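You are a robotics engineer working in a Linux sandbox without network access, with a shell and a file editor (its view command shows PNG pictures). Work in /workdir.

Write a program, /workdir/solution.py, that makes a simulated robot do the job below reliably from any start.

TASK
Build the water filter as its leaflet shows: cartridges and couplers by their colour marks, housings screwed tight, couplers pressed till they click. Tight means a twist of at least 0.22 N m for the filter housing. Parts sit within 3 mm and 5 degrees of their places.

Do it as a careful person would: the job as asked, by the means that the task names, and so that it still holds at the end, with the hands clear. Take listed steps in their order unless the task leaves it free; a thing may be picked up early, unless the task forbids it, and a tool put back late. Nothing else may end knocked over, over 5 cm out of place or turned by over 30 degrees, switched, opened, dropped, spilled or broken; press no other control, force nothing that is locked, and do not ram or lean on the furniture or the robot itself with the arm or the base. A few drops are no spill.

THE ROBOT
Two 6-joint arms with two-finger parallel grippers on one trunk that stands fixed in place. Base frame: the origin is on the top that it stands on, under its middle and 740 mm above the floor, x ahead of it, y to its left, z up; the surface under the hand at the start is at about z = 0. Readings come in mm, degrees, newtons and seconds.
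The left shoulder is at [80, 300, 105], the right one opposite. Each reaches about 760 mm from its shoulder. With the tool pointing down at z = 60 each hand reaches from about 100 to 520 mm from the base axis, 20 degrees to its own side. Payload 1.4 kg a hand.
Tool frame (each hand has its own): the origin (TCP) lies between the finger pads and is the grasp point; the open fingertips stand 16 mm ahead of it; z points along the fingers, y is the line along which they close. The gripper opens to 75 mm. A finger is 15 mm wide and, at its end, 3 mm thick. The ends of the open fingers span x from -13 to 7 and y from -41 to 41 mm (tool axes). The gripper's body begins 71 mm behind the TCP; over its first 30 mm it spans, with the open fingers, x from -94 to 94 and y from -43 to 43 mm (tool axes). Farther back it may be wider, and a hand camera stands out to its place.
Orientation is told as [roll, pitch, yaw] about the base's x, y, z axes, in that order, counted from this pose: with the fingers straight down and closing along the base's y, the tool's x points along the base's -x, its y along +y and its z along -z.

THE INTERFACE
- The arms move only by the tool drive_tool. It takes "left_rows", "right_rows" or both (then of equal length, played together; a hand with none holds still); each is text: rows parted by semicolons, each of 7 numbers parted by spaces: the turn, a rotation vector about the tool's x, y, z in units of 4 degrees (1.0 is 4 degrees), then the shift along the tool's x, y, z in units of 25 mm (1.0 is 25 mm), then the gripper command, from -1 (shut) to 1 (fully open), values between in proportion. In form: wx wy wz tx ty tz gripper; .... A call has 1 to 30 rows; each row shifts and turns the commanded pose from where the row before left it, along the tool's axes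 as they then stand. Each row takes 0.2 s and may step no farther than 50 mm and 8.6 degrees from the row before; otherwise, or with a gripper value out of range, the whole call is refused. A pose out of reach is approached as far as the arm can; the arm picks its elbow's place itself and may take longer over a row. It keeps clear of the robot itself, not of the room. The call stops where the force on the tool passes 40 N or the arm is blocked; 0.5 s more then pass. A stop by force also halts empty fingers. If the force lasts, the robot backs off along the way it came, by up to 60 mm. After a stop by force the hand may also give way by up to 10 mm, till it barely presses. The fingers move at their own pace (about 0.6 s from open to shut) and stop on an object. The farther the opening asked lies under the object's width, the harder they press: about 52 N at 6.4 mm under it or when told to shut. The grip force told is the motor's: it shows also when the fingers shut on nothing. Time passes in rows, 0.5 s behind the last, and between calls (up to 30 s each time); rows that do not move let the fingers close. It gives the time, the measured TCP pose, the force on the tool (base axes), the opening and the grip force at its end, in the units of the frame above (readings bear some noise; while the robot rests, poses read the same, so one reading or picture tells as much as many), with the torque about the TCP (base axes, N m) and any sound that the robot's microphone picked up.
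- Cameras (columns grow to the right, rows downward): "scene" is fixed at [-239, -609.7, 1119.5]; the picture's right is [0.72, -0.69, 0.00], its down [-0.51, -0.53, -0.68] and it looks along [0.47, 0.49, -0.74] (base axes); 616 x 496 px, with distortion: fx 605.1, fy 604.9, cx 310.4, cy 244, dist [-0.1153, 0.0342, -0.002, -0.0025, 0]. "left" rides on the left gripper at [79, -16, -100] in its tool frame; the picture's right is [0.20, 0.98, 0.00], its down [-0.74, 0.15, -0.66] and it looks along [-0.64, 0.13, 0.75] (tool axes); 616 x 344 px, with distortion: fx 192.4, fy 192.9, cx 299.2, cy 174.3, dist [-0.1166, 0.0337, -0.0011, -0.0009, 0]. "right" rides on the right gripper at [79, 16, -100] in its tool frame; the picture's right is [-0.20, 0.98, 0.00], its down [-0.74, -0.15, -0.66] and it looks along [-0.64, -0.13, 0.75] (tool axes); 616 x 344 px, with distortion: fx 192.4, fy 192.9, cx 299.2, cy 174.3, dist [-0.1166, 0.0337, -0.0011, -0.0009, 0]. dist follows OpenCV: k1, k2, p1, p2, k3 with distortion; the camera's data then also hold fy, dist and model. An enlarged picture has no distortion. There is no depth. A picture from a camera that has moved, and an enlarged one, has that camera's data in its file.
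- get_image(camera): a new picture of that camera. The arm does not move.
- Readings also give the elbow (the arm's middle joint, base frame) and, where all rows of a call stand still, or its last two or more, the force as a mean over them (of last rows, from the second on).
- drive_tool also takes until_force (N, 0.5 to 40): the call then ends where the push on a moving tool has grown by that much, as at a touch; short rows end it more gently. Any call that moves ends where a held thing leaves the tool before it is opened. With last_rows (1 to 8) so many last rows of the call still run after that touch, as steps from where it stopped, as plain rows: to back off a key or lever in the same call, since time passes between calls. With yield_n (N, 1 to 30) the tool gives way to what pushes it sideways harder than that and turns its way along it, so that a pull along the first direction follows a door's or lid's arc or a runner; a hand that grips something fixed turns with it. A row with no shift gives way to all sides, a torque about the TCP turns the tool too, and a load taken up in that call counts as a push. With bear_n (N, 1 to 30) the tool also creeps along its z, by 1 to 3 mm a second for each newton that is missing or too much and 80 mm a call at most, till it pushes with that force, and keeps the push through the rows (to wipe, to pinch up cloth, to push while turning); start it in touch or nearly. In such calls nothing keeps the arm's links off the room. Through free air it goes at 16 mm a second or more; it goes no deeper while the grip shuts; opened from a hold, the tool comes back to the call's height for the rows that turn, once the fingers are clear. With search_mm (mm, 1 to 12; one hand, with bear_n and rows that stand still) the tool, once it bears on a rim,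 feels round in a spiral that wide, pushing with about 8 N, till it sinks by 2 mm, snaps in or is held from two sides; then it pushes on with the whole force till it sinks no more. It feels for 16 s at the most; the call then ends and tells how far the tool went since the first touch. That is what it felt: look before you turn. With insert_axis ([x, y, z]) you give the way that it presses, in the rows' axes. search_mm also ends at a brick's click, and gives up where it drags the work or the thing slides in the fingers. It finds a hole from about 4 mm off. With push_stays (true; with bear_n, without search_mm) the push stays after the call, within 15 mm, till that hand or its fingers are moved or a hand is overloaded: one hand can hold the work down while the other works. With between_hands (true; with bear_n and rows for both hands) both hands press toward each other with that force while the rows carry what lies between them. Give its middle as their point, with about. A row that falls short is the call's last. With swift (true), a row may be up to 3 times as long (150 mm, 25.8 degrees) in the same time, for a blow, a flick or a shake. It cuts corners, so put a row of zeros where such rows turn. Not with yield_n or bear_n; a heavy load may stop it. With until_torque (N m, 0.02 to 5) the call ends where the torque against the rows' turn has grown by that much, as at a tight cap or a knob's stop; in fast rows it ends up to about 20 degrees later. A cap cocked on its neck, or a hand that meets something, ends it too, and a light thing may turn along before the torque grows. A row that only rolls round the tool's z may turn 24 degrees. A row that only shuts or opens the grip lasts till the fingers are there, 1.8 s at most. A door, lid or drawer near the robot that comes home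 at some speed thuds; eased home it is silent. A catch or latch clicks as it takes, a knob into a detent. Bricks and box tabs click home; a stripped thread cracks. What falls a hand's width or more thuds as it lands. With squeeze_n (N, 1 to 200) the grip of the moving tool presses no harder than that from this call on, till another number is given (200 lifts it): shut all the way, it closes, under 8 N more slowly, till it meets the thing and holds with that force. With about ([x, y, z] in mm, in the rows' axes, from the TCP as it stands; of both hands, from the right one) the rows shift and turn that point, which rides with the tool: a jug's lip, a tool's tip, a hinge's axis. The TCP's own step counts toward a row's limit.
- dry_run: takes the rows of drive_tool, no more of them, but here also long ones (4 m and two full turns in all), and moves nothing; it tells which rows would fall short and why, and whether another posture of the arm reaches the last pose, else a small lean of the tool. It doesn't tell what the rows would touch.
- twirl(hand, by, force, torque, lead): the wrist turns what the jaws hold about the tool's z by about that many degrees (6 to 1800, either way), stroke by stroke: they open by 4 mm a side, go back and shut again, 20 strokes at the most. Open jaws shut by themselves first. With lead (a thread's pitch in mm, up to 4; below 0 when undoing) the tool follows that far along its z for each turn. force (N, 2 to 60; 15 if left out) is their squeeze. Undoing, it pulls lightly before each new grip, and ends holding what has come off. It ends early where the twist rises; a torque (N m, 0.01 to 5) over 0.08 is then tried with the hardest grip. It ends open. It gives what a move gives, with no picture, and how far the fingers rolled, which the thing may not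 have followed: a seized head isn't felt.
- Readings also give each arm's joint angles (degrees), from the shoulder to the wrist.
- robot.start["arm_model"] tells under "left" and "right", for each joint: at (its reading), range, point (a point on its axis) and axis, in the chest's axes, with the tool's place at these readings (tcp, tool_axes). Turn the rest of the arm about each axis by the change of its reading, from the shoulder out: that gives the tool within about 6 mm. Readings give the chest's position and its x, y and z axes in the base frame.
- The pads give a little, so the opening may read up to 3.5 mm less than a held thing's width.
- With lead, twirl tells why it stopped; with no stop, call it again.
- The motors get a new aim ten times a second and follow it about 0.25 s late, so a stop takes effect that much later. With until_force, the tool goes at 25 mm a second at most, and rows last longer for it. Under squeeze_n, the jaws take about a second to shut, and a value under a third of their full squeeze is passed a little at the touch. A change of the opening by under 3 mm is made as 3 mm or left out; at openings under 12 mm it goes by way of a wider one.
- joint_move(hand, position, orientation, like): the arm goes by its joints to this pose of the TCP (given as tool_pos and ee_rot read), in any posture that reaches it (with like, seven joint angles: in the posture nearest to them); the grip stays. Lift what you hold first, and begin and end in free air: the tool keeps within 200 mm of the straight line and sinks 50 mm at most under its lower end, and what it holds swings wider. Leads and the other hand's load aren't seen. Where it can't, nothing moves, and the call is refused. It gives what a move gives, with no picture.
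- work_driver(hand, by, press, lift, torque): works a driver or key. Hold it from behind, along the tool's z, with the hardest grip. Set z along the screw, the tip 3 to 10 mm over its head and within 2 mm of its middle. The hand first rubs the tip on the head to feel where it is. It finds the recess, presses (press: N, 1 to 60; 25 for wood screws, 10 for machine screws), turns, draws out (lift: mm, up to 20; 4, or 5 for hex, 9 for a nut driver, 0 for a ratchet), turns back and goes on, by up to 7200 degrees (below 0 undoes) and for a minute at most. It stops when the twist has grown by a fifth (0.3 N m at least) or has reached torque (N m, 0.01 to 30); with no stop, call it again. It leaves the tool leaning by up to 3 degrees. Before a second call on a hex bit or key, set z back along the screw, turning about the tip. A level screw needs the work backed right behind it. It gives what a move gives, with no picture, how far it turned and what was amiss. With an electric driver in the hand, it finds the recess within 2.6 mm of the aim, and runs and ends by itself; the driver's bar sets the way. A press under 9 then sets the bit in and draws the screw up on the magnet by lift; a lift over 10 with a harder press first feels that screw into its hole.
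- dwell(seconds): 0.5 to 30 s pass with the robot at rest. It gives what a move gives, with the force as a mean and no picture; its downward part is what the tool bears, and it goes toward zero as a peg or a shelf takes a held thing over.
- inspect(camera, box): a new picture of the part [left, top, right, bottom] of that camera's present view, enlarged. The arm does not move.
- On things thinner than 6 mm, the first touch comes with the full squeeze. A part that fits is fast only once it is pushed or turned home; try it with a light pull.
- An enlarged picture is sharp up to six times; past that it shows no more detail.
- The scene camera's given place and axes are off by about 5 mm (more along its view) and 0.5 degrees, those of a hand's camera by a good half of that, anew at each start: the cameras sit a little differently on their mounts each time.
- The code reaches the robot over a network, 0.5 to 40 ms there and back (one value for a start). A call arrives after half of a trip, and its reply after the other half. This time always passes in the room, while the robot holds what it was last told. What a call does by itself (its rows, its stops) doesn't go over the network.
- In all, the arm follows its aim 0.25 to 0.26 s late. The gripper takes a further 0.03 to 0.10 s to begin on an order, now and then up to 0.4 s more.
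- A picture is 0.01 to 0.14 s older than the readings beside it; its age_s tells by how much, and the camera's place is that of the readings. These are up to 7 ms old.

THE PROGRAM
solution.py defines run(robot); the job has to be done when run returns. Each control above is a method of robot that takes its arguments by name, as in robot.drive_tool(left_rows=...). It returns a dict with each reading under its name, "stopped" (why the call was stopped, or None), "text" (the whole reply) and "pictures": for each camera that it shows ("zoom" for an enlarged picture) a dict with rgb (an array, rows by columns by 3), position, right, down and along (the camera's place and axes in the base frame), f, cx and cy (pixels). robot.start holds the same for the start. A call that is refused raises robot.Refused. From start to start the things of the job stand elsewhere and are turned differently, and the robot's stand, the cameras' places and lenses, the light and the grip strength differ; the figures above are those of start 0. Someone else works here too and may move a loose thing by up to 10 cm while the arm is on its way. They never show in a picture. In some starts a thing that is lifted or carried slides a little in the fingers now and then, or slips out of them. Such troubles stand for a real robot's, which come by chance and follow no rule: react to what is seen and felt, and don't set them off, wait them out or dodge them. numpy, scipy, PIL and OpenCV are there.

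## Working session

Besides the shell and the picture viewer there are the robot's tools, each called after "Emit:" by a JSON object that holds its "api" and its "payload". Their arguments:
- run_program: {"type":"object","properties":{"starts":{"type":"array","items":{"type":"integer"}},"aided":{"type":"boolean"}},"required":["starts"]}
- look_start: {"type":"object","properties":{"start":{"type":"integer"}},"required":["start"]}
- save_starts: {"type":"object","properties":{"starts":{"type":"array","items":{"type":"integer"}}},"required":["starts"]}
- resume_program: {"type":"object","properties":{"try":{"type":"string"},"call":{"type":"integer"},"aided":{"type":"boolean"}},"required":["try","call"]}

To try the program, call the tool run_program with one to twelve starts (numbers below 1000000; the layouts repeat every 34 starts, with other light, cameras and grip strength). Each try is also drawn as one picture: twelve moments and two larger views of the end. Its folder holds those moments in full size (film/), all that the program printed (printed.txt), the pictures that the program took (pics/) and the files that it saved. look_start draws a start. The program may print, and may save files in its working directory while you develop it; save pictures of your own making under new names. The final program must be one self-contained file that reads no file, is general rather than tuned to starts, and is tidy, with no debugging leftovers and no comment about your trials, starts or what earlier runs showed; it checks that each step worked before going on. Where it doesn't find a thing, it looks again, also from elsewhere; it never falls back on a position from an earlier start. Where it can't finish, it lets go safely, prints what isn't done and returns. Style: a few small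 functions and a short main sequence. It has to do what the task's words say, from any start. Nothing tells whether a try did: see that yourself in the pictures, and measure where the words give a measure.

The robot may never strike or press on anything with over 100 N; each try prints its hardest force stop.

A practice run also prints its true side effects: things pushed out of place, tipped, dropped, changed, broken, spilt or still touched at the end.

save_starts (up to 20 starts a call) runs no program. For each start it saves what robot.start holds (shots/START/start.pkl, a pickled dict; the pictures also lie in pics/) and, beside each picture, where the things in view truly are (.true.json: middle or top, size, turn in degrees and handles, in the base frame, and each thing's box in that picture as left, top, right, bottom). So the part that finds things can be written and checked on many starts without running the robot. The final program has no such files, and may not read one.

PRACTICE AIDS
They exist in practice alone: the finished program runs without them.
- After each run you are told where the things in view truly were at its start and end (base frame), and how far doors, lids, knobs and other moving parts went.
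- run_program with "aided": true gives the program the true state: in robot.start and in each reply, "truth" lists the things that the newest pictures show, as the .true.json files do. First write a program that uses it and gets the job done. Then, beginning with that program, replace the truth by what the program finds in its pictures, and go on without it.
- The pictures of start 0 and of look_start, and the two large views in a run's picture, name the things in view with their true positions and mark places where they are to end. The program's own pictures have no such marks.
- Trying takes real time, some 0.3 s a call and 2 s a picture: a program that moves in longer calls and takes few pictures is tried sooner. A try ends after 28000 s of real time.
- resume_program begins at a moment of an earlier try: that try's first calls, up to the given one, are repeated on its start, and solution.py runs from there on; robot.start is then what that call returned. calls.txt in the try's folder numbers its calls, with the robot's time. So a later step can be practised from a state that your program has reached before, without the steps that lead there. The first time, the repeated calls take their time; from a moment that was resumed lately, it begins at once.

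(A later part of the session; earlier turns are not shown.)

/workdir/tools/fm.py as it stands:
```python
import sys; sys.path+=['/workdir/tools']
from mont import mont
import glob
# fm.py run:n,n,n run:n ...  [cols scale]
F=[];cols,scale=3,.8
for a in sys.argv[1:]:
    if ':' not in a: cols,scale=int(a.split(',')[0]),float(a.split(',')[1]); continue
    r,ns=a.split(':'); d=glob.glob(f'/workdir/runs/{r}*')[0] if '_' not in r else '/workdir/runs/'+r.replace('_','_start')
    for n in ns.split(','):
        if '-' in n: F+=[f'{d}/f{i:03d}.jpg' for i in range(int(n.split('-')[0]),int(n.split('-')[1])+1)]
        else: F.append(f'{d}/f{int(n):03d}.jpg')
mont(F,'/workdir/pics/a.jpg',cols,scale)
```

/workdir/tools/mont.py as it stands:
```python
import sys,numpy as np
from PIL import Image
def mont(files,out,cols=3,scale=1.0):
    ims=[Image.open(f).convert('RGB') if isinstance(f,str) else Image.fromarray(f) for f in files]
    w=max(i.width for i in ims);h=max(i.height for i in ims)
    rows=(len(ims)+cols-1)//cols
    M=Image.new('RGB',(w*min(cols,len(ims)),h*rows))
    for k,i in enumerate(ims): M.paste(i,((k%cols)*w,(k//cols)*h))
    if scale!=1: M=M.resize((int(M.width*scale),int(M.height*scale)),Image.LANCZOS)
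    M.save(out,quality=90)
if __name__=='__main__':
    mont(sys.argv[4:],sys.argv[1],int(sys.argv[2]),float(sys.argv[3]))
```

Emit:
{"api": "run_program", "payload": {"starts": [124,170,171,172,173,174,175,176,177,178,179,181]}}

```text
start 124: the program ran to its end; ended at 2001 s after 1142 calls; force stops 0; side effects: none; picture: runs/061_start124/film.png
truly, at the start (base frame, mm): filter base middle [408.0, 15.0, 38.0], turned -110.0 degrees; seal ring middle [262.0, 79.0, 23.0], turned -91.0 degrees; sediment cartridge middle [384.0, 312.0, 57.0], turned -53.0 degrees; seal ring middle [261.0, -6.0, 23.0], turned -91.0 degrees; carbon cartridge middle [442.0, 376.0, 57.0], turned 80.0 degrees; seal ring middle [260.0, -90.0, 23.0], turned -91.0 degrees; resin cartridge middle [231.0, 305.0, 57.0], turned 64.0 degrees; filter housing middle [537.0, -261.0, 37.0], turned -4.0 degrees; filter housing middle [413.0, -343.0, 38.0], turned -177.0 degrees; filter housing middle [307.0, -286.0, 38.0], turned 102.0 degrees; inlet coupler middle [249.0, -225.0, 22.0], turned 60.0 degrees; outlet coupler middle [177.0, 184.0, 11.0], turned -161.0 degrees; water filter board middle [366.0, -7.0, 12.0], turned -91.0 degrees; water filter leaflet middle [649.0, 10.0, 133.0], turned -90.0 degrees
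truly, at the end (base frame, mm): filter base middle [407.0, 14.0, 38.0], turned -110.0 degrees; sediment cartridge middle [436.0, 94.0, 89.0], turned -88.0 degrees; seal ring middle [379.0, -65.0, 42.0], turned 130.0 degrees; carbon cartridge middle [407.0, 14.0, 89.0], turned 89.0 degrees; resin cartridge middle [378.0, -66.0, 89.0], turned 103.0 degrees; filter housing middle [378.0, -66.0, 108.0], turned -100.0 degrees; filter housing middle [436.0, 94.0, 108.0], turned -174.0 degrees; filter housing middle [407.0, 14.0, 108.0], turned -171.0 degrees; inlet coupler middle [458.0, 153.0, 72.0], turned 154.0 degrees; outlet coupler middle [357.0, -125.0, 72.0], turned -115.0 degrees

start 170: the program ran to its end; ended at 1987 s after 1132 calls; force stops 0; side effects: none; picture: runs/061_start170/film.png
truly, at the start (base frame, mm): filter base middle [404.0, 110.0, 38.0], turned -90.0 degrees; seal ring middle [274.0, 195.0, 23.0], turned -90.0 degrees; sediment cartridge middle [443.0, 359.0, 57.0], turned -32.0 degrees; seal ring middle [274.0, 110.0, 23.0], turned -90.0 degrees; carbon cartridge middle [521.0, 465.0, 57.0], turned 94.0 degrees; seal ring middle [274.0, 25.0, 23.0], turned -90.0 degrees; resin cartridge middle [248.0, 354.0, 57.0], turned 28.0 degrees; filter housing middle [555.0, -185.0, 35.0], turned 71.0 degrees; filter housing middle [406.0, -246.0, 38.0], turned 65.0 degrees; filter housing middle [319.0, -135.0, 74.0], turned -90.0 degrees; inlet coupler middle [246.0, -72.0, 22.0], turned 65.0 degrees; outlet coupler middle [241.0, 289.0, 22.0], turned 88.0 degrees; water filter board middle [379.0, 110.0, 12.0], turned -90.0 degrees; water filter leaflet middle [649.0, 110.0, 133.0], turned -90.0 degrees
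truly, at the end (base frame, mm): filter base middle [404.0, 110.0, 38.0], turned -90.0 degrees; seal ring middle [405.0, 109.0, 42.0], turned 56.0 degrees; sediment cartridge middle [404.0, 196.0, 89.0], turned -46.0 degrees; seal ring middle [405.0, 194.0, 42.0], turned 58.0 degrees; carbon cartridge middle [404.0, 110.0, 89.0], turned 48.0 degrees; seal ring middle [405.0, 24.0, 42.0], turned 64.0 degrees; resin cartridge middle [404.0, 26.0, 89.0], turned -65.0 degrees; filter housing middle [404.0, 25.0, 108.0], turned -112.0 degrees; filter housing middle [404.0, 195.0, 108.0], turned 153.0 degrees; filter housing middle [404.0, 110.0, 108.0], turned -82.0 degrees; inlet coupler middle [404.0, 258.0, 72.0], turned -142.0 degrees; outlet coupler middle [404.0, -38.0, 72.0], turned 160.0 degrees

start 171: the program ran to its end; ended at 1868 s after 1079 calls; force stops 0; side effects: none; picture: runs/061_start171/film.png
truly, at the start (base frame, mm): filter base middle [419.0, 5.0, 38.0], turned 89.0 degrees; seal ring middle [265.0, 59.0, 23.0], turned -90.0 degrees; sediment cartridge middle [346.0, 308.0, 57.0], turned -20.0 degrees; seal ring middle [265.0, -26.0, 23.0], turned -90.0 degrees; carbon cartridge middle [435.0, 363.0, 57.0], turned -168.0 degrees; seal ring middle [265.0, -111.0, 23.0], turned -90.0 degrees; resin cartridge middle [309.0, 218.0, 57.0], turned -54.0 degrees; filter housing middle [481.0, -270.0, 74.0], turned -90.0 degrees; filter housing middle [449.0, -357.0, 38.0], turned -174.0 degrees; filter housing middle [295.0, -312.0, 38.0], turned 107.0 degrees; inlet coupler middle [266.0, -196.0, 36.0], turned -90.0 degrees; outlet coupler middle [242.0, 175.0, 22.0], turned -35.0 degrees; water filter board middle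 [370.0, -25.0, 12.0], turned -90.0 degrees; water filter leaflet middle [649.0, -40.0, 133.0], turned -90.0 degrees
truly, at the end (base frame, mm): filter base middle [419.0, 4.0, 38.0], turned 89.0 degrees; seal ring middle [422.0, 89.0, 42.0], turned 59.0 degrees; sediment cartridge middle [416.0, -80.0, 89.0], turned 21.0 degrees; seal ring middle [418.0, -80.0, 42.0], turned 117.0 degrees; carbon cartridge middle [418.0, 4.0, 89.0], turned 173.0 degrees; seal ring middle [419.0, 4.0, 42.0], turned 101.0 degrees; resin cartridge middle [420.0, 90.0, 89.0], turned -25.0 degrees; filter housing middle [419.0, 4.0, 108.0], turned -112.0 degrees; filter housing middle [421.0, 89.0, 108.0], turned -148.0 degrees; filter housing middle [417.0, -81.0, 108.0], turned -94.0 degrees; inlet coupler middle [415.0, -144.0, 72.0], turned -125.0 degrees; outlet coupler middle [422.0, 152.0, 72.0], turned 140.0 degrees

start 172: the program ran to its end; ended at 2226 s after 1258 calls; force stops 0; side effects: none; picture: runs/061_start172/film.png
truly, at the start (base frame, mm): filter base middle [404.0, 110.0, 38.0], turned -90.0 degrees; seal ring middle [274.0, 195.0, 23.0], turned -90.0 degrees; sediment cartridge middle [347.0, 357.0, 57.0], turned -16.0 degrees; seal ring middle [274.0, 110.0, 23.0], turned -90.0 degrees; carbon cartridge middle [423.0, 432.0, 57.0], turned 21.0 degrees; seal ring middle [274.0, 25.0, 23.0], turned -90.0 degrees; resin cartridge middle [223.0, 386.0, 57.0], turned 98.0 degrees; filter housing middle [486.0, -152.0, 38.0], turned 36.0 degrees; filter housing middle [406.0, -260.0, 38.0], turned 64.0 degrees; filter housing middle [317.0, -156.0, 38.0], turned 100.0 degrees; inlet coupler middle [223.0, -46.0, 21.0], turned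 -64.0 degrees; outlet coupler middle [191.0, 259.0, 14.0], turned -131.0 degrees; water filter board middle [379.0, 110.0, 12.0], turned -90.0 degrees; water filter leaflet middle [652.0, 123.0, 133.0], turned -90.0 degrees; new impeller middle [239.0, -670.0, 13.0], turned -90.0 degrees
truly, at the end (base frame, mm): filter base middle [403.0, 111.0, 38.0], turned -90.0 degrees; seal ring middle [405.0, 111.0, 42.0], turned -119.0 degrees; sediment cartridge middle [404.0, 196.0, 89.0], turned -61.0 degrees; carbon cartridge middle [403.0, 111.0, 89.0], turned -23.0 degrees; seal ring middle [404.0, 25.0, 42.0], turned -151.0 degrees; resin cartridge middle [403.0, 26.0, 89.0], turned -8.0 degrees; filter housing middle [404.0, 196.0, 108.0], turned 151.0 degrees; filter housing middle [403.0, 111.0, 108.0], turned -168.0 degrees; filter housing middle [403.0, 26.0, 108.0], turned -109.0 degrees; inlet coupler middle [404.0, 259.0, 72.0], turned 137.0 degrees; outlet coupler middle [403.0, -37.0, 72.0], turned 170.0 degrees

start 173: the program ran to its end; ended at 1907 s after 1070 calls; force stops 0; side effects: none; picture: runs/061_start173/film.png
truly, at the start (base frame, mm): filter base middle [404.0, 10.0, 38.0], turned -90.0 degrees; seal ring middle [274.0, 95.0, 23.0], turned -90.0 degrees; sediment cartridge middle [359.0, 323.0, 57.0], turned -74.0 degrees; seal ring middle [274.0, 10.0, 23.0], turned -90.0 degrees; carbon cartridge middle [469.0, 375.0, 57.0], turned 55.0 degrees; seal ring middle [274.0, -75.0, 23.0], turned -90.0 degrees; resin cartridge middle [177.0, 208.0, 48.0], turned -174.0 degrees; filter housing middle [462.0, -257.0, 38.0], turned 85.0 degrees; filter housing middle [372.0, -357.0, 38.0], turned 68.0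 degrees; filter housing middle [292.0, -197.0, 38.0], turned -14.0 degrees; inlet coupler middle [194.0, -185.0, 14.0], turned -113.0 degrees; outlet coupler middle [192.0, 143.0, 14.0], turned 170.0 degrees; water filter board middle [379.0, 10.0, 12.0], turned -90.0 degrees; water filter leaflet middle [651.0, -26.0, 133.0], turned -90.0 degrees
truly, at the end (base frame, mm): filter base middle [404.0, 10.0, 38.0], turned -90.0 degrees; sediment cartridge middle [405.0, 95.0, 89.0], turned -120.0 degrees; seal ring middle [405.0, -74.0, 42.0], turned 117.0 degrees; carbon cartridge middle [404.0, 10.0, 89.0], turned 25.0 degrees; resin cartridge middle [404.0, -74.0, 89.0], turned 142.0 degrees; filter housing middle [404.0, -75.0, 108.0], turned 118.0 degrees; filter housing middle [404.0, 10.0, 108.0], turned -81.0 degrees; filter housing middle [404.0, 95.0, 108.0], turned 152.0 degrees; inlet coupler middle [404.0, 158.0, 72.0], turned -151.0 degrees; outlet coupler middle [404.0, -138.0, 72.0], turned -141.0 degrees

start 174: the program ran to its end; ended at 1849 s after 1075 calls; force stops 0; side effects: none; picture: runs/061_start174/film.png
truly, at the start (base frame, mm): filter base middle [423.0, -47.0, 37.0], turned -75.0 degrees; seal ring middle [274.0, -5.0, 23.0], turned -90.0 degrees; sediment cartridge middle [348.0, 181.0, 57.0], turned -154.0 degrees; seal ring middle [274.0, -90.0, 23.0], turned -90.0 degrees; carbon cartridge middle [452.0, 285.0, 57.0], turned -167.0 degrees; seal ring middle [274.0, -175.0, 23.0], turned -90.0 degrees; resin cartridge middle [215.0, 186.0, 57.0], turned 175.0 degrees; filter housing middle [489.0, -335.0, 74.0], turned -90.0 degrees; filter housing middle [407.0, -415.0, 38.0], turned 119.0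 degrees; filter housing middle [318.0, -355.0, 38.0], turned 122.0 degrees; inlet coupler middle [176.0, -221.0, 12.0], turned -134.0 degrees; outlet coupler middle [199.0, 23.0, 14.0], turned -140.0 degrees; water filter board middle [379.0, -90.0, 12.0], turned -90.0 degrees; water filter leaflet middle [649.0, -90.0, 133.0], turned -90.0 degrees
truly, at the end (base frame, mm): filter base middle [424.0, -46.0, 37.0], turned -75.0 degrees; seal ring middle [402.0, 36.0, 42.0], turned 78.0 degrees; sediment cartridge middle [403.0, 36.0, 88.0], turned -155.0 degrees; seal ring middle [447.0, -127.0, 42.0], turned 104.0 degrees; carbon cartridge middle [425.0, -46.0, 88.0], turned 178.0 degrees; seal ring middle [424.0, -46.0, 42.0], turned 110.0 degrees; resin cartridge middle [447.0, -128.0, 88.0], turned 154.0 degrees; filter housing middle [426.0, -46.0, 108.0], turned -81.0 degrees; filter housing middle [404.0, 37.0, 108.0], turned -172.0 degrees; filter housing middle [448.0, -128.0, 108.0], turned -141.0 degrees; inlet coupler middle [386.0, 97.0, 71.0], turned 113.0 degrees; outlet coupler middle [463.0, -189.0, 71.0], turned -104.0 degrees

start 175: the program ran to its end; ended at 2258 s after 1288 calls; force stops 0; side effects: none; picture: runs/061_start175/film.png
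truly, at the start (base frame, mm): filter base middle [394.0, 0.0, 38.0], turned -89.0 degrees; sediment cartridge middle [409.0, 289.0, 57.0], turned 151.0 degrees; carbon cartridge middle [488.0, 360.0, 57.0], turned -172.0 degrees; resin cartridge middle [254.0, 229.0, 57.0], turned -3.0 degrees; filter housing middle [507.0, -294.0, 37.0], turned 71.0 degrees; filter housing middle [398.0, -354.0, 38.0], turned 112.0 degrees; filter housing middle [298.0, -298.0, 38.0], turned -31.0 degrees; outlet coupler middle [220.0, 134.0, 21.0], turned -106.0 degrees; water filter board middle [369.0, 0.0, 12.0], turned -89.0 degrees; water filter leaflet middle [651.0, -8.0, 133.0], turned -91.0 degrees; floor head board middle [389.0, 10.0, -142.0], turned -90.0 degrees; liquid flap middle [329.0, 310.0, -268.0], turned -90.0 degrees; short divider middle [269.0, 310.0, -268.0], turned -90.0 degrees; bleach cup middle [394.0, -230.0, -269.0], turned -90.0 degrees; release catch middle [299.0, -230.0, -286.0], turned -90.0 degrees
truly, at the end (base frame, mm): filter base middle [395.0, 0.0, 38.0], turned -89.0 degrees; sediment cartridge middle [393.0, 85.0, 89.0], turned 124.0 degrees; seal ring middle [395.0, -1.0, 42.0], turned -153.0 degrees; carbon cartridge middle [394.0, 1.0, 89.0], turned 129.0 degrees; seal ring middle [396.0, -84.0, 42.0], turned -41.0 degrees; resin cartridge middle [395.0, -84.0, 89.0], turned -47.0 degrees; filter housing middle [396.0, -85.0, 108.0], turned -177.0 degrees; filter housing middle [393.0, 85.0, 108.0], turned -143.0 degrees; filter housing middle [395.0, 0.0, 108.0], turned 126.0 degrees; outlet coupler middle [397.0, -148.0, 72.0], turned -81.0 degrees

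start 176: the program ran to its end; ended at 2943 s after 1562 calls; force stops 0; side effects: none; picture: runs/061_start176/film.png
truly, at the start (base frame, mm): filter base middle [354.0, 60.0, 38.0], turned -90.0 degrees; seal ring middle [224.0, 145.0, 23.0], turned -90.0 degrees; sediment cartridge middle [343.0, 345.0, 57.0], turned -138.0 degrees; seal ring middle [224.0, 60.0, 23.0], turned -90.0 degrees; carbon cartridge middle [427.0, 393.0, 57.0], turned -147.0 degrees; seal ring middle [224.0, -25.0, 23.0], turned -90.0 degrees; resin cartridge middle [236.0, 288.0, 57.0], turned 75.0 degrees; filter housing middle [398.0, -165.0, 38.0], turned 72.0 degrees; filter housing middle [345.0, -325.0, 37.0], turned 8.0 degrees; filter housing middle [237.0, -239.0, 38.0], turned -147.0 degrees; inlet coupler middle [215.0, -150.0, 21.0], turned 45.0 degrees; outlet coupler middle [141.0, 267.0, 14.0], turned 125.0 degrees; water filter board middle [329.0, 60.0, 12.0], turned -90.0 degrees; water filter leaflet middle [599.0, 60.0, 133.0], turned -90.0 degrees
truly, at the end (base frame, mm): filter base middle [354.0, 60.0, 38.0], turned -90.0 degrees; seal ring middle [354.0, 59.0, 42.0], turned -133.0 degrees; sediment cartridge middle [353.0, 145.0, 89.0], turned 176.0 degrees; seal ring middle [355.0, 144.0, 42.0], turned -119.0 degrees; carbon cartridge middle [353.0, 60.0, 89.0], turned 155.0 degrees; seal ring middle [354.0, -26.0, 42.0], turned -149.0 degrees; resin cartridge middle [353.0, -25.0, 89.0], turned -19.0 degrees; filter housing middle [354.0, -25.0, 108.0], turned -114.0 degrees; filter housing middle [354.0, 60.0, 108.0], turned 173.0 degrees; filter housing middle [354.0, 145.0, 108.0], turned 77.0 degrees; inlet coupler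 middle [354.0, 208.0, 72.0], turned -162.0 degrees; outlet coupler middle [354.0, -88.0, 72.0], turned 16.0 degrees

start 177: the program ran to its end; ended at 2045 s after 1166 calls; force stops 0; side effects: none; picture: runs/061_start177/film.png
truly, at the start (base frame, mm): filter base middle [404.0, 10.0, 38.0], turned -90.0 degrees; seal ring middle [274.0, 95.0, 23.0], turned -90.0 degrees; sediment cartridge middle [451.0, 287.0, 57.0], turned -153.0 degrees; seal ring middle [274.0, 10.0, 23.0], turned -90.0 degrees; carbon cartridge middle [607.0, 297.0, 18.0], turned 91.0 degrees; seal ring middle [274.0, -75.0, 23.0], turned -90.0 degrees; resin cartridge middle [263.0, 232.0, 57.0], turned 150.0 degrees; filter housing middle [531.0, -267.0, 37.0], turned -48.0 degrees; filter housing middle [466.0, -369.0, 38.0], turned 141.0 degrees; filter housing middle [339.0, -283.0, 38.0], turned -55.0 degrees; outlet coupler middle [274.0, 180.0, 36.0], turned -90.0 degrees; water filter board middle [379.0, 10.0, 12.0], turned -90.0 degrees; water filter leaflet middle [649.0, 10.0, 133.0], turned -90.0 degrees
truly, at the end (base frame, mm): filter base middle [404.0, 10.0, 38.0], turned -90.0 degrees; sediment cartridge middle [405.0, 94.0, 89.0], turned 177.0 degrees; carbon cartridge middle [404.0, 9.0, 89.0], turned -113.0 degrees; seal ring middle [404.0, -74.0, 42.0], turned 109.0 degrees; resin cartridge middle [404.0, -75.0, 89.0], turned 52.0 degrees; filter housing middle [404.0, 95.0, 108.0], turned -155.0 degrees; filter housing middle [404.0, 10.0, 108.0], turned -97.0 degrees; filter housing middle [404.0, -75.0, 108.0], turned -131.0 degrees; inlet coupler middle [404.0, 158.0, 72.0], turned 94.0 degrees; outlet coupler middle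 [404.0, -138.0, 72.0], turned -94.0 degrees

start 178: the program ran to its end; ended at 1890 s after 1087 calls; force stops 0; side effects: none; picture: runs/061_start178/film.png
truly, at the start (base frame, mm): filter base middle [388.0, 118.0, 38.0], turned -89.0 degrees; seal ring middle [256.0, 200.0, 23.0], turned -89.0 degrees; sediment cartridge middle [354.0, 353.0, 57.0], turned 88.0 degrees; seal ring middle [258.0, 115.0, 23.0], turned -89.0 degrees; carbon cartridge middle [404.0, 507.0, 57.0], turned -92.0 degrees; seal ring middle [260.0, 30.0, 23.0], turned -89.0 degrees; resin cartridge middle [200.0, 391.0, 57.0], turned 137.0 degrees; filter housing middle [407.0, -134.0, 38.0], turned 88.0 degrees; filter housing middle [372.0, -246.0, 38.0], turned -163.0 degrees; filter housing middle [309.0, -129.0, 74.0], turned -89.0 degrees; outlet coupler middle [215.0, 291.0, 22.0], turned -170.0 degrees; water filter board middle [363.0, 117.0, 12.0], turned -89.0 degrees; water filter leaflet middle [652.0, 124.0, 133.0], turned -90.0 degrees; new impeller middle [239.0, -670.0, 13.0], turned -90.0 degrees
truly, at the end (base frame, mm): filter base middle [388.0, 118.0, 38.0], turned -89.0 degrees; seal ring middle [390.0, 33.0, 42.0], turned 66.0 degrees; sediment cartridge middle [386.0, 203.0, 89.0], turned 54.0 degrees; seal ring middle [389.0, 118.0, 42.0], turned 61.0 degrees; carbon cartridge middle [388.0, 119.0, 89.0], turned -165.0 degrees; resin cartridge middle [390.0, 33.0, 89.0], turned 20.0 degrees; filter housing middle [390.0, 33.0, 108.0], turned 0.0 degrees; filter housing middle [386.0, 203.0, 108.0], turned 167.0 degrees; filter housing middle [388.0, 118.0, 108.0], turned -79.0 degrees; inlet coupler middle [385.0, 266.0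, 72.0], turned 141.0 degrees; outlet coupler middle [391.0, -30.0, 72.0], turned -141.0 degrees

start 179: the program ran to its end; ended at 2269 s after 1310 calls; force stops 0; side effects: none; picture: runs/061_start179/film.png
truly, at the start (base frame, mm): filter base middle [373.0, 52.0, 38.0], turned -94.0 degrees; seal ring middle [274.0, 145.0, 23.0], turned -90.0 degrees; sediment cartridge middle [385.0, 338.0, 57.0], turned -113.0 degrees; seal ring middle [274.0, 60.0, 23.0], turned -90.0 degrees; carbon cartridge middle [514.0, 390.0, 57.0], turned -178.0 degrees; seal ring middle [274.0, -25.0, 23.0], turned -90.0 degrees; resin cartridge middle [280.0, 270.0, 57.0], turned -19.0 degrees; filter housing middle [459.0, -197.0, 38.0], turned -73.0 degrees; filter housing middle [340.0, -336.0, 38.0], turned -166.0 degrees; filter housing middle [326.0, -235.0, 38.0], turned -26.0 degrees; inlet coupler middle [215.0, -119.0, 22.0], turned -130.0 degrees; water filter board middle [379.0, 60.0, 12.0], turned -90.0 degrees; water filter leaflet middle [649.0, 60.0, 133.0], turned -90.0 degrees
truly, at the end (base frame, mm): filter base middle [373.0, 53.0, 38.0], turned -94.0 degrees; seal ring middle [373.0, 53.0, 42.0], turned -136.0 degrees; sediment cartridge middle [379.0, 138.0, 89.0], turned -146.0 degrees; seal ring middle [380.0, 138.0, 42.0], turned -127.0 degrees; carbon cartridge middle [373.0, 53.0, 89.0], turned 132.0 degrees; seal ring middle [368.0, -31.0, 42.0], turned -32.0 degrees; resin cartridge middle [368.0, -31.0, 89.0], turned -26.0 degrees; filter housing middle [378.0, 138.0, 108.0], turned -133.0 degrees; filter housing middle [373.0, 53.0, 108.0], turned -41.0 degrees; filter housing middle [367.0, -32.0, 108.0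], turned -61.0 degrees; inlet coupler middle [382.0, 201.0, 72.0], turned 94.0 degrees; outlet coupler middle [363.0, -95.0, 72.0], turned 166.0 degrees

start 181: the program ran to its end; ended at 2284 s after 1297 calls; force stops 0; side effects: none; picture: runs/061_start181/film.png
truly, at the start (base frame, mm): filter base middle [460.0, 62.0, 37.0], turned -96.0 degrees; seal ring middle [266.0, 135.0, 23.0], turned -90.0 degrees; sediment cartridge middle [417.0, 285.0, 57.0], turned -87.0 degrees; seal ring middle [266.0, 50.0, 23.0], turned -90.0 degrees; carbon cartridge middle [531.0, 324.0, 57.0], turned 42.0 degrees; seal ring middle [266.0, -35.0, 23.0], turned -90.0 degrees; resin cartridge middle [246.0, 282.0, 57.0], turned -155.0 degrees; filter housing middle [488.0, -283.0, 38.0], turned -105.0 degrees; filter housing middle [354.0, -314.0, 38.0], turned 133.0 degrees; filter housing middle [312.0, -195.0, 74.0], turned -90.0 degrees; inlet coupler middle [283.0, -128.0, 21.0], turned -169.0 degrees; water filter board middle [371.0, 50.0, 12.0], turned -90.0 degrees; water filter leaflet middle [649.0, 10.0, 133.0], turned -90.0 degrees
truly, at the end (base frame, mm): filter base middle [460.0, 61.0, 37.0], turned -96.0 degrees; seal ring middle [461.0, 60.0, 42.0], turned 84.0 degrees; sediment cartridge middle [471.0, 146.0, 88.0], turned -94.0 degrees; seal ring middle [471.0, 145.0, 42.0], turned 85.0 degrees; carbon cartridge middle [462.0, 61.0, 88.0], turned 35.0 degrees; seal ring middle [452.0, -23.0, 42.0], turned 87.0 degrees; resin cartridge middle [453.0, -23.0, 88.0], turned 168.0 degrees; filter housing middle [453.0, -23.0, 108.0], turned -52.0 degrees; filter housing middle [472.0, 146.0, 108.0], turned -113.0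 degrees; filter housing middle [462.0, 61.0, 108.0], turned -56.0 degrees; inlet coupler middle [477.0, 208.0, 71.0], turned -146.0 degrees; outlet coupler middle [445.0, -86.0, 71.0], turned 171.0 degrees
```

```bash
cd /workdir; cp -r src src_061; for d in runs/061_start*; do echo "== $d snaps $(grep -c 'heard:.*snap' $d/log.txt) turned $(grep 'screw turned' $d/log.txt | awk '{printf "%s ",$3}') printed: $(cat $d/printed.txt | head -3 | cut -c1-200)"; grep -E 'TROUBLE|   ! ' $d/log.txt | grep -vE 'heard: *snap|torque grew' | cut -c1-220; done
```

```text
== runs/061_start124 snaps 2 turned 734 728 734  printed: 
   ! short right q [  66.19   47.09   75.59   25.07  168.66 -112.08] aim-q [-0.03 -0.79 -0.05 -0.43  0.94 -6.1 ] goal [  66.16   46.27   75.34   25.34  169.69 -117.95] 7
[1129s] TROUBLE in carry: Trouble the right arm was stopped: it fell short < check < nudge < nudge < settle < settle < align < slip_on < carry
== runs/061_start170 snaps 2 turned 730 733 731  printed: 
== runs/061_start171 snaps 2 turned 728 731 730  printed: 
[379s] TROUBLE in carry: Trouble the black ring does not sit right < carry
== runs/061_start172 snaps 2 turned 734 728 728  printed: 
== runs/061_start173 snaps 2 turned 730 728 731  printed: 
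== runs/061_start174 snaps 2 turned 727 728 731  printed: 
== runs/061_start175 snaps 2 turned 737 727 731  printed: 
[1303s] TROUBLE in carry: Trouble the white housing is no longer in its place < approach < pick < carry
== runs/061_start176 snaps 2 turned 730 728 733  printed: 
[2122s] TROUBLE in install: Trouble no red coupler can be found and brought to its place < cheapest < install
[2315s] TROUBLE in install: Trouble no red coupler can be found and brought to its place < cheapest < install
[2509s] TROUBLE in install: Trouble no red coupler can be found and brought to its place < cheapest < install
   ! short left q [-16.82   7.35 136.72  70.63  81.96  19.46] aim-q [ 0.9   1.55  1.86 -5.65 -0.06  0.02] goal [-15.84   9.11 138.68  64.6   81.78  19.39] 7
[2740s] TROUBLE in carry: Trouble the left arm was stopped: it fell short < check < nudge < nudge < settle < settle < approach < pick < carry
== runs/061_start177 snaps 2 turned 732 728 734  printed: 
   ! right 310.7 aim-q [-55.27 -18.01  51.95 -18.96 -69.69  36.17] F [0.7, 0.4, -0.3] stopped in row 7 (right hand): the held thing left the tool; the commanded pose is now the measured one
[311s] TROUBLE in carry: Trouble the right arm was stopped: stopped in row 7 (right hand): the held thing left the tool; the commanded pose is now the measured one < check < sweep < travel < put_down < carry
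[354s] TROUBLE in carry: Trouble the white housing is no longer in its place < approach < pick < carry
== runs/061_start178 snaps 2 turned 729 732 732  printed: 
== runs/061_start179 snaps 2 turned 730 730 721  printed: 
[1124s] TROUBLE in carry: Trouble the white housing is no longer in its place < approach < pick < carry
   ! left 1196.7 aim-q [ 1.09  0.36  2.37 -3.13 -1.05  1.45] F [2.0, 0.5, 3.1] left hand out of reach, approached as far as the arm can: row 6 (row 6: the arm would meet the robot's body; short by 3.0 mm and 0.0 degrees)
   ! left 1201.5 aim-q [ 1.24 -0.81  6.13 -9.51 -2.11  3.31] F [5.0, -2.5, -0.4] left hand out of reach, approached as far as the arm can: row 2 (row 2: the arm would meet the robot's body; short by 7.0 mm and 1.0 degree
   ! short left q [ 43.94  -1.43 139.11  67.68  62.38  71.25] aim-q [ 1.24 -0.81  6.13 -9.51 -2.11  3.31] goal [ 45.26  -2.43 145.27  58.45  60.31  74.49] 5
[1202s] TROUBLE in carry: Trouble the left arm was stopped: it fell short < check < settle < settle < approach < pick < carry
   ! left 1585.4 aim-q [ 2.22  1.87  7.55 -9.58  1.44  2.75] F [1.5, -0.1, 4.0] left hand out of reach, approached as far as the arm can: row 2 (row 2: the arm would meet the robot's body; short by 8.0 mm and 0.0 degrees
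   ! short left q [ 71.93 -30.47 135.71  70.71  71.62 -76.18] aim-q [ 2.22  1.87  7.55 -9.58  1.44  2.75] goal [ 74.22 -28.7  143.33  61.14  73.07 -73.35] 7
[1586s] TROUBLE in carry: Trouble the left arm was stopped: it fell short < check < settle < settle < approach < pick < carry
   ! right 1632.3 aim-q [ 0.45  1.47  1.18 -2.01 -0.84 -0.75] F [0.3, -0.4, 2.2] right hand out of reach, approached as far as the arm can: row 5 (row 5: the arm would meet the robot's body; short by 4.0 mm and 0.0 degre
   ! right 1635.0 aim-q [ 0.02  0.76  0.93 -1.56 -0.44  0.01] F [-1.4, -8.9, -1.2] right hand out of reach, approached as far as the arm can: row 5 (row 5: the arm would meet the robot's body; short by 4.0 mm and 1.0 deg
   ! right 1636.3 aim-q [ 0.01  0.59  1.35 -1.85 -0.64 -0.  ] F [-1.8, -5.7, -0.4] right hand out of reach, approached as far as the arm can: row 4 (row 4: the arm would meet the robot's body; short by 8.0 mm and 1.0 deg
   ! right 1637.5 aim-q [-0.01  1.41  1.66 -1.79 -0.89 -0.72] F [0.4, 2.0, 2.9] right hand out of reach, approached as far as the arm can: row 3 (row 3: the arm would meet the robot's body; short by 3.0 mm and 1.0 degree
   ! right 1644.8 aim-q [-0.    0.74  0.45 -1.39 -0.93 -0.54] F [-1.2, -10.1, -2.2] right hand out of reach, approached as far as the arm can: row 5 (row 5: the arm would meet the robot's body; short by 5.0 mm and 1.0 de
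   ! right 1646.1 aim-q [ 0.06  1.26 -0.06 -1.69 -1.18 -0.76] F [-1.1, -5.2, -1.1] right hand out of reach, approached as far as the arm can: row 4 (row 4: the arm would meet the robot's body; short by 7.0 mm and 1.0 deg
   ! right 1647.2 aim-q [-0.06  1.58  0.27 -2.1  -1.72 -1.  ] F [-1.0, -10.3, -2.5] right hand out of reach, approached as far as the arm can: row 3 (row 3: the arm would meet the robot's body; short by 3.0 mm and 0.0 de
   ! right 1648.4 aim-q [ 0.08  2.14  0.67 -2.15 -1.91 -1.14] F [-1.7, -6.0, -1.0] right hand out of reach, approached as far as the arm can: row 3 (row 3: the arm would meet the robot's body; short by 3.0 mm and 0.0 deg
   ! right 1649.7 aim-q [-0.02  2.91  0.17 -1.41 -2.02 -0.69] F [-2.1, -10.9, -1.8] right hand out of reach, approached as far as the arm can: row 4 (row 4: the arm would meet the robot's body; short by 6.0 mm and 1.0 de
== runs/061_start181 snaps 2 turned 739 731 730  printed: 
[1804s] TROUBLE in carry: Trouble the blue coupler lies elsewhere < approach < pick < carry
[1855s] TROUBLE in carry: Trouble the blue coupler is not seen in the hand < see_held < see_held < pick < carry
```

View /workdir/runs/061_start175/film.png

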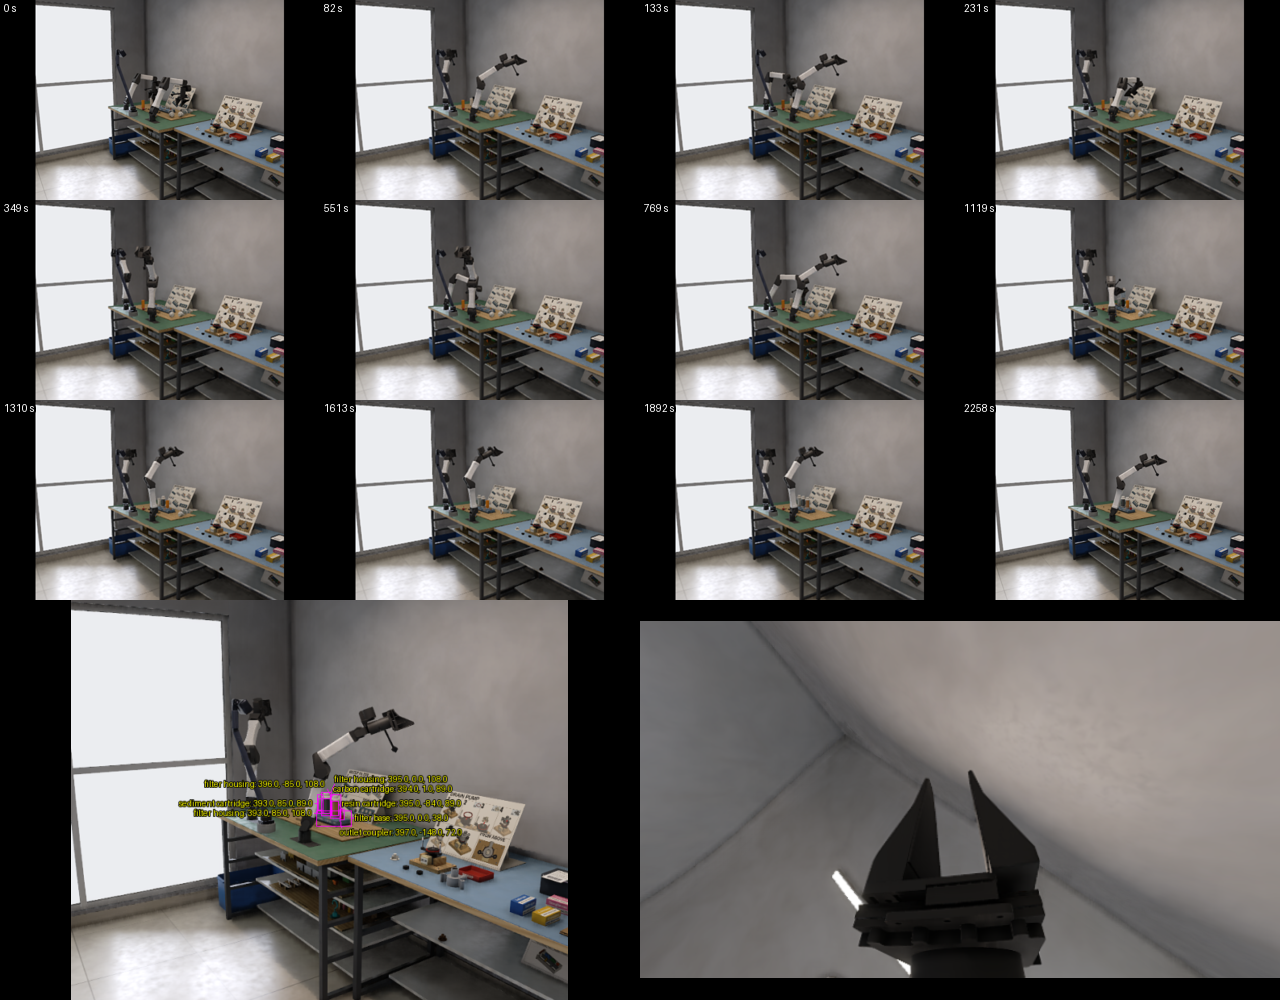

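```bash
cd /workdir; grep -nE "coupler|snap|press" runs/061_start175/log.txt | tail -22 | cut -c1-170; echo; awk '/install red coupler/{f=1} f' runs/061_start176/log.txt | grep -vE "settle|relax|held|base s|filter base|base n|find_base|free_hand" | cut -c1-170 | head -50
```

```text
628:   relax press t=2075.5 p [366.3 147.8  90.4] F [-2.1, -0.5, 21.1] M [-0.14, 0.26, 0.01] open 11.2 52.5 lead [0.09 5.46 4.95 4.42 6.13 0.01]
629:[2080s cpu437] install red coupler x=148 setbacks=0 state s12 at 2080.2
630:[2080s cpu438] carry red coupler at [199. 126.  19.] up=False right h44 tilt -100.0 cost 9.0 -> table [ 290. -376.   21.] up=False
631:  f422 red coupler n1 s0.54 at [196.5 123.7  20.6] moved [-2.5 -2.2 -0.6] lean 89.4
633:  f423 red coupler n1 s0.48 at [198.1 123.6  22.7] moved [ 1.6 -0.1  2.1] lean 88.9
634:  f424 red coupler n25 s0.49 at [198.1 123.6  22.7] moved [  1.6  -0.1 -12.7] lean 88.9
640:  f427 red coupler n1 s0.55 at [ 284.1 -356.7   20.8] moved [-2.6 -7.9  0.6] lean 92.5
641:  f428 red coupler n1 s0.47 at [ 288.1 -351.4   18.1] moved [ 4.   5.3 -2.7] lean 93.5
642:  f429 red coupler n25 s0.45 at [ 286.7 -353.4   18.8] moved [  2.6   3.3 -16.6] lean 93.3
643:[2150s cpu440] carry red coupler at [ 283. -358.   20.] up=False right h49 tilt 60.0 cost 3.1 seat
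644:  f430 red coupler n1 s0.56 at [ 282.5 -357.2   18.7] moved [-0.5  1.1 -1.6] lean 94.7
646:  f431 red coupler n1 s0.61 at [ 282.4 -357.1   19.5] moved [-0.1  0.1  0.8] lean 94.2
648:  f432 held red coupler s0.54 change [ 0.5  0.3  0.1 -0.1 -0.   0.1] opening 10.8
649:  f433 held red coupler s0.44 change [-1.  -0.5 -0.3 -0.  -0.   0. ] opening 10.8
652:  f435 held red coupler s0.43 change [-0.4  0.2  0.1 -0.  -0.   0. ] opening 10.8
657:  f438 red coupler n2 s0.50 at [ 374.9 -155.9   72. ] moved [0.  0.5 0.1] lean 0.5
658:    sits red coupler True
659:[2217s cpu444] press 
660:  f439 red coupler n1 s0.44 at [ 375.4 -154.    71.4] moved [ 0.6  2.4 -0.5] lean 0.4
662:  f440 red coupler n1 s0.44 at [ 375.  -154.9   72.8] moved [-0.4 -0.9  1.4] lean 0.7
664:   ! right 2240.6 aim-q [0.02 6.78 5.63 4.98 7.72 0.07] F [2.3, 0.2, 27.0] heard: snap
665:   relax press t=2240.6 p [ 371.1 -163.6   87. ] F [2.3, 0.2, 27.0] M [0.3, 0.11, 0.01] open 10.8 52.1 lead [0.02 6.78 5.63 4.98 7.72 0.07]

[1998s cpu157] install red coupler x=148 setbacks=0 state s11 at 1998.0
[1998s cpu157] survey ['red coupler']
  f231 red coupler n1 s0.36 at [130.9 272.2  10.9] moved [-0.2  0.1 -0.4] lean 90.0
  f232 red coupler n25 s0.36 at [131.  272.2  11.2] moved [ -0.2   0.1 -15.2] lean 90.5
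[2122s] TROUBLE in install: Trouble no red coupler can be found and brought to its place < cheapest < install
[2122s cpu161] install red coupler x=148 setbacks=1 state s12 at 2121.8
[2122s cpu161] examine 
  f236 red coupler n1 s0.15 at [345.9 -87.1  68. ] moved [-1.7 -0.7 -3.9] lean 2.5
    sits red coupler False
  f238 red coupler n2 s0.00 at [347.6 -86.4  71.9] moved [0. 0. 0.] lean 0.0
    sits red coupler False
  f240 red coupler n2 s0.00 at [350.6 -88.1  78.3] moved [ 3.  -1.7  6.4] lean 0.0
    sits red coupler False
  f242 red coupler n2 s0.21 at [345.8 -93.6  70.8] moved [-1.8 -7.2 -1.1] lean 3.0
    sits red coupler False
[2207s cpu167] survey ['red coupler']
  f243 red coupler n1 s0.29 at [132.4 273.8  12.9] moved [0.1 0.5 0.6] lean 89.0
  f244 red coupler n25 s0.29 at [132.4 274.   13.1] moved [  0.1   0.7 -13.3] lean 89.0
  f245 red coupler n1 s0.16 at [306.1 -21.8  48.2] moved [ 0.3  2.  -3.6] lean 90.7
  f246 red coupler n25 s0.18 at [291.8 -40.8  52.8] moved [-13.9 -16.9 -14.1] lean 91.4
[2315s] TROUBLE in install: Trouble no red coupler can be found and brought to its place < cheapest < install
[2315s cpu174] install red coupler x=148 setbacks=2 state s13 at 2315.0
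[2315s cpu174] examine 
  f250 red coupler n1 s0.16 at [345.8 -87.3  68. ] moved [-1.8 -0.9 -3.9] lean 2.2
    sits red coupler False
  f252 red coupler n2 s0.00 at [347.6 -86.4  71.9] moved [0. 0. 0.] lean 0.0
    sits red coupler False
  f254 red coupler n2 s0.10 at [348.6 -82.   71.7] moved [ 0.9  4.4 -0.2] lean 2.9
    sits red coupler False
  f256 red coupler n2 s0.18 at [344.7 -90.7  73. ] moved [-3.  -4.3  1.1] lean 2.1
    sits red coupler False
[2402s cpu180] survey ['red coupler']
  f257 red coupler n1 s0.00 at [132.5 273.   11. ] moved [0. 0. 0.] lean 89.8
  f258 red coupler n25 s0.00 at [129.1 274.2  12.3] moved [ -3.4   1.2 -14.1] lean 90.0
  f259 red coupler n1 s0.18 at [309.9 -24.6  48.1] moved [ 1.1 -5.4 -3.6] lean 91.0
  f260 red coupler n25 s0.18 at [295.3  -4.5  52.6] moved [-13.5  14.6 -14.3] lean 92.1
  f261 red coupler n1 s0.20 at [295.6 210.9  23.4] moved [  0.  -11.4   2.4] lean 86.7
  f262 red coupler n25 s0.18 at [295.7 211.   21.3] moved [  0.2 -11.2 -14.1] lean 86.7
[2509s] TROUBLE in install: Trouble no red coupler can be found and brought to its place < cheapest < install
[2509s cpu185] install red coupler x=148 setbacks=3 state s14 at 2508.9
[2509s cpu185] examine 
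  f266 red coupler n1 s0.16 at [345.9 -87.2  68. ] moved [-1.7 -0.8 -3.9] lean 2.2
    sits red coupler False
  f268 red coupler n2 s0.00 at [347.6 -86.4  71.9] moved [0. 0. 0.] lean 0.0
    sits red coupler False
  f270 red coupler n2 s0.09 at [346.4 -85.2  67.6] moved [-1.3  1.2 -4.3] lean 0.8
    sits red coupler False
  f272 red coupler n2 s0.15 at [346.1 -92.   72.1] moved [-1.5 -5.6  0.2] lean 2.2
    sits red coupler False
[2595s cpu191] survey ['red coupler']
```

```bash
cd /workdir; grep -nE "blue coupler n|sits blue|heard" runs/061_start175/log.txt | tail -6 | cut -c1-150; sed -n '/survey/,$p' runs/061_start176/log.txt | tail -70 | grep -E "red coupler|TROUBLE" | cut -c1-150 | head -20; grep -n "sure" src/2_things.py; tools/fm.py 061_175:438,440 061_176:231,257 2,0.8
```

```text
620:  f419 blue coupler n2 s0.49 at [371.  141.2  71.7] moved [ 0.4 -0.7 -0.2] lean 0.3
621:    sits blue coupler True
623:  f420 blue coupler n1 s0.54 at [369.5 138.8  71. ] moved [-1.1 -3.1 -0.9] lean 0.3
625:  f421 blue coupler n1 s0.48 at [369.7 140.   71.6] moved [0.2 1.2 0.6] lean 0.7
627:   ! left 2075.5 aim-q [0.09 5.46 4.95 4.42 6.13 0.01] F [-2.1, -0.5, 21.1] heard: snap
664:   ! right 2240.6 aim-q [0.02 6.78 5.63 4.98 7.72 0.07] F [2.3, 0.2, 27.0] heard: snap
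[2509s cpu185] install red coupler x=148 setbacks=3 state s14 at 2508.9
  f266 red coupler n1 s0.16 at [345.9 -87.2  68. ] moved [-1.7 -0.8 -3.9] lean 2.2
    sits red coupler False
  f268 red coupler n2 s0.00 at [347.6 -86.4  71.9] moved [0. 0. 0.] lean 0.0
    sits red coupler False
  f270 red coupler n2 s0.09 at [346.4 -85.2  67.6] moved [-1.3  1.2 -4.3] lean 0.8
    sits red coupler False
  f272 red coupler n2 s0.15 at [346.1 -92.   72.1] moved [-1.5 -5.6  0.2] lean 2.2
    sits red coupler False
[2595s cpu191] survey ['red coupler']
  f273 red coupler n1 s0.22 at [365.8 -71.5  57. ] moved [-0.8  1.3  2.2] lean 88.6
  f274 red coupler n25 s0.22 at [357.2 -64.9  55.9] moved [ -9.4   7.9 -11. ] lean 89.8
  f275 red coupler n1 s0.14 at [334.5 -98.5  68.1] moved [-0.2 -1.   2. ] lean 0.0
  f276 red coupler n25 s0.14 at [338.4 -94.8  67.1] moved [3.7 2.7 0.2] lean 0.0
  f277 red coupler n1 s0.43 at [132.1 273.4   9.1] moved [ 0.9  3.3 -2.2] lean 89.3
  f278 red coupler n25 s0.43 at [132.2 273.    9.5] moved [  0.9   2.9 -16.9] lean 89.1
[2680s cpu196] carry red coupler at [132. 273.   9.] up=False left h49 tilt 59.95711462832126 cost 25.6 seat
  f279 red coupler n1 s0.52 at [131.  272.9  12.9] moved [-1.1 -0.5  0.4] lean 92.9
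  f280 red coupler n1 s0.55 at [131.8 273.   12.4] moved [ 0.8  0.1 -0.5] lean 92.6
[2740s] TROUBLE in carry: Trouble the left arm was stopped: it fell short < check < nudge < nudge < settle < settle < approach < pick < carry
16:    def __init__(self, kind, colour, solids, sure=0.4):
19:        self.sure = sure        # the score from which a new find countsbash: tools/fm.py: Permission denied
```

View /workdir/pics/a.jpg

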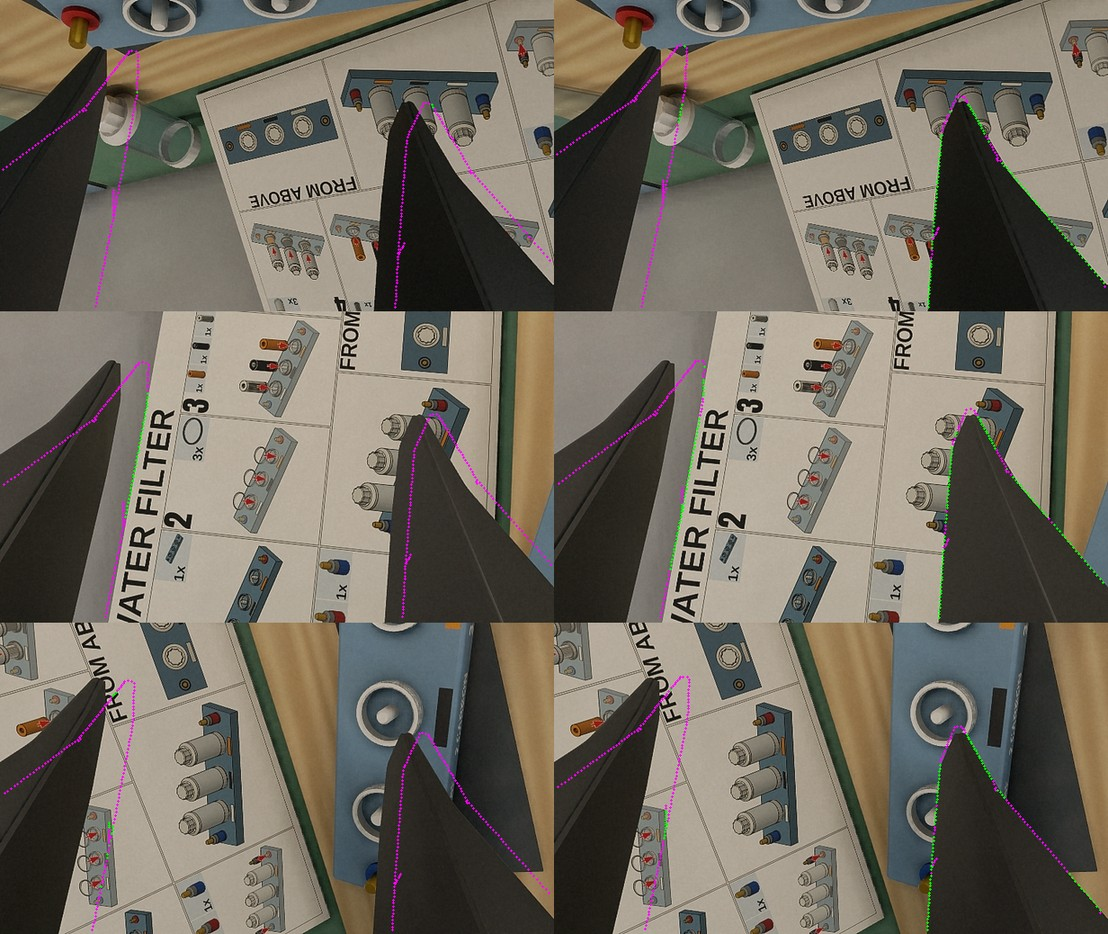

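```bash
cd /workdir; python3 tools/fm.py 061_175:419,421 061_176:231,243,257,277 3,0.7; grep -n "install red" runs/061_start176/log.txt | head -3;  grep -nE "red coupler" runs/061_start176/log.txt | head -8 | cut -c1-170
```

```text
421:[1998s cpu157] install red coupler x=148 setbacks=0 state s11 at 1998.0
431:[2122s cpu161] install red coupler x=148 setbacks=1 state s12 at 2121.8
456:[2315s cpu174] install red coupler x=148 setbacks=2 state s13 at 2315.0
10:[40s cpu3] survey ['white cartridge', 'black cartridge', 'orange cartridge', 'white housing', 'white housing', 'white housing', 'blue coupler', 'red coupler']
64:[280s cpu44] survey ['orange cartridge', 'white housing', 'blue coupler', 'red coupler']
100:[371s cpu61] survey ['orange cartridge', 'blue coupler', 'red coupler']
123:[456s cpu68] survey ['orange cartridge', 'blue coupler', 'red coupler']
150:[555s cpu76] survey ['orange cartridge', 'blue coupler', 'red coupler']
171:[653s cpu82] survey ['orange cartridge', 'blue coupler', 'red coupler']
191:[740s cpu88] survey ['orange cartridge', 'blue coupler', 'red coupler']
194:  f135 red coupler n1 s0.25 at [ 207.  -149.7   22.2] moved [-0.6 -0.6  0.6] lean 89.6
```

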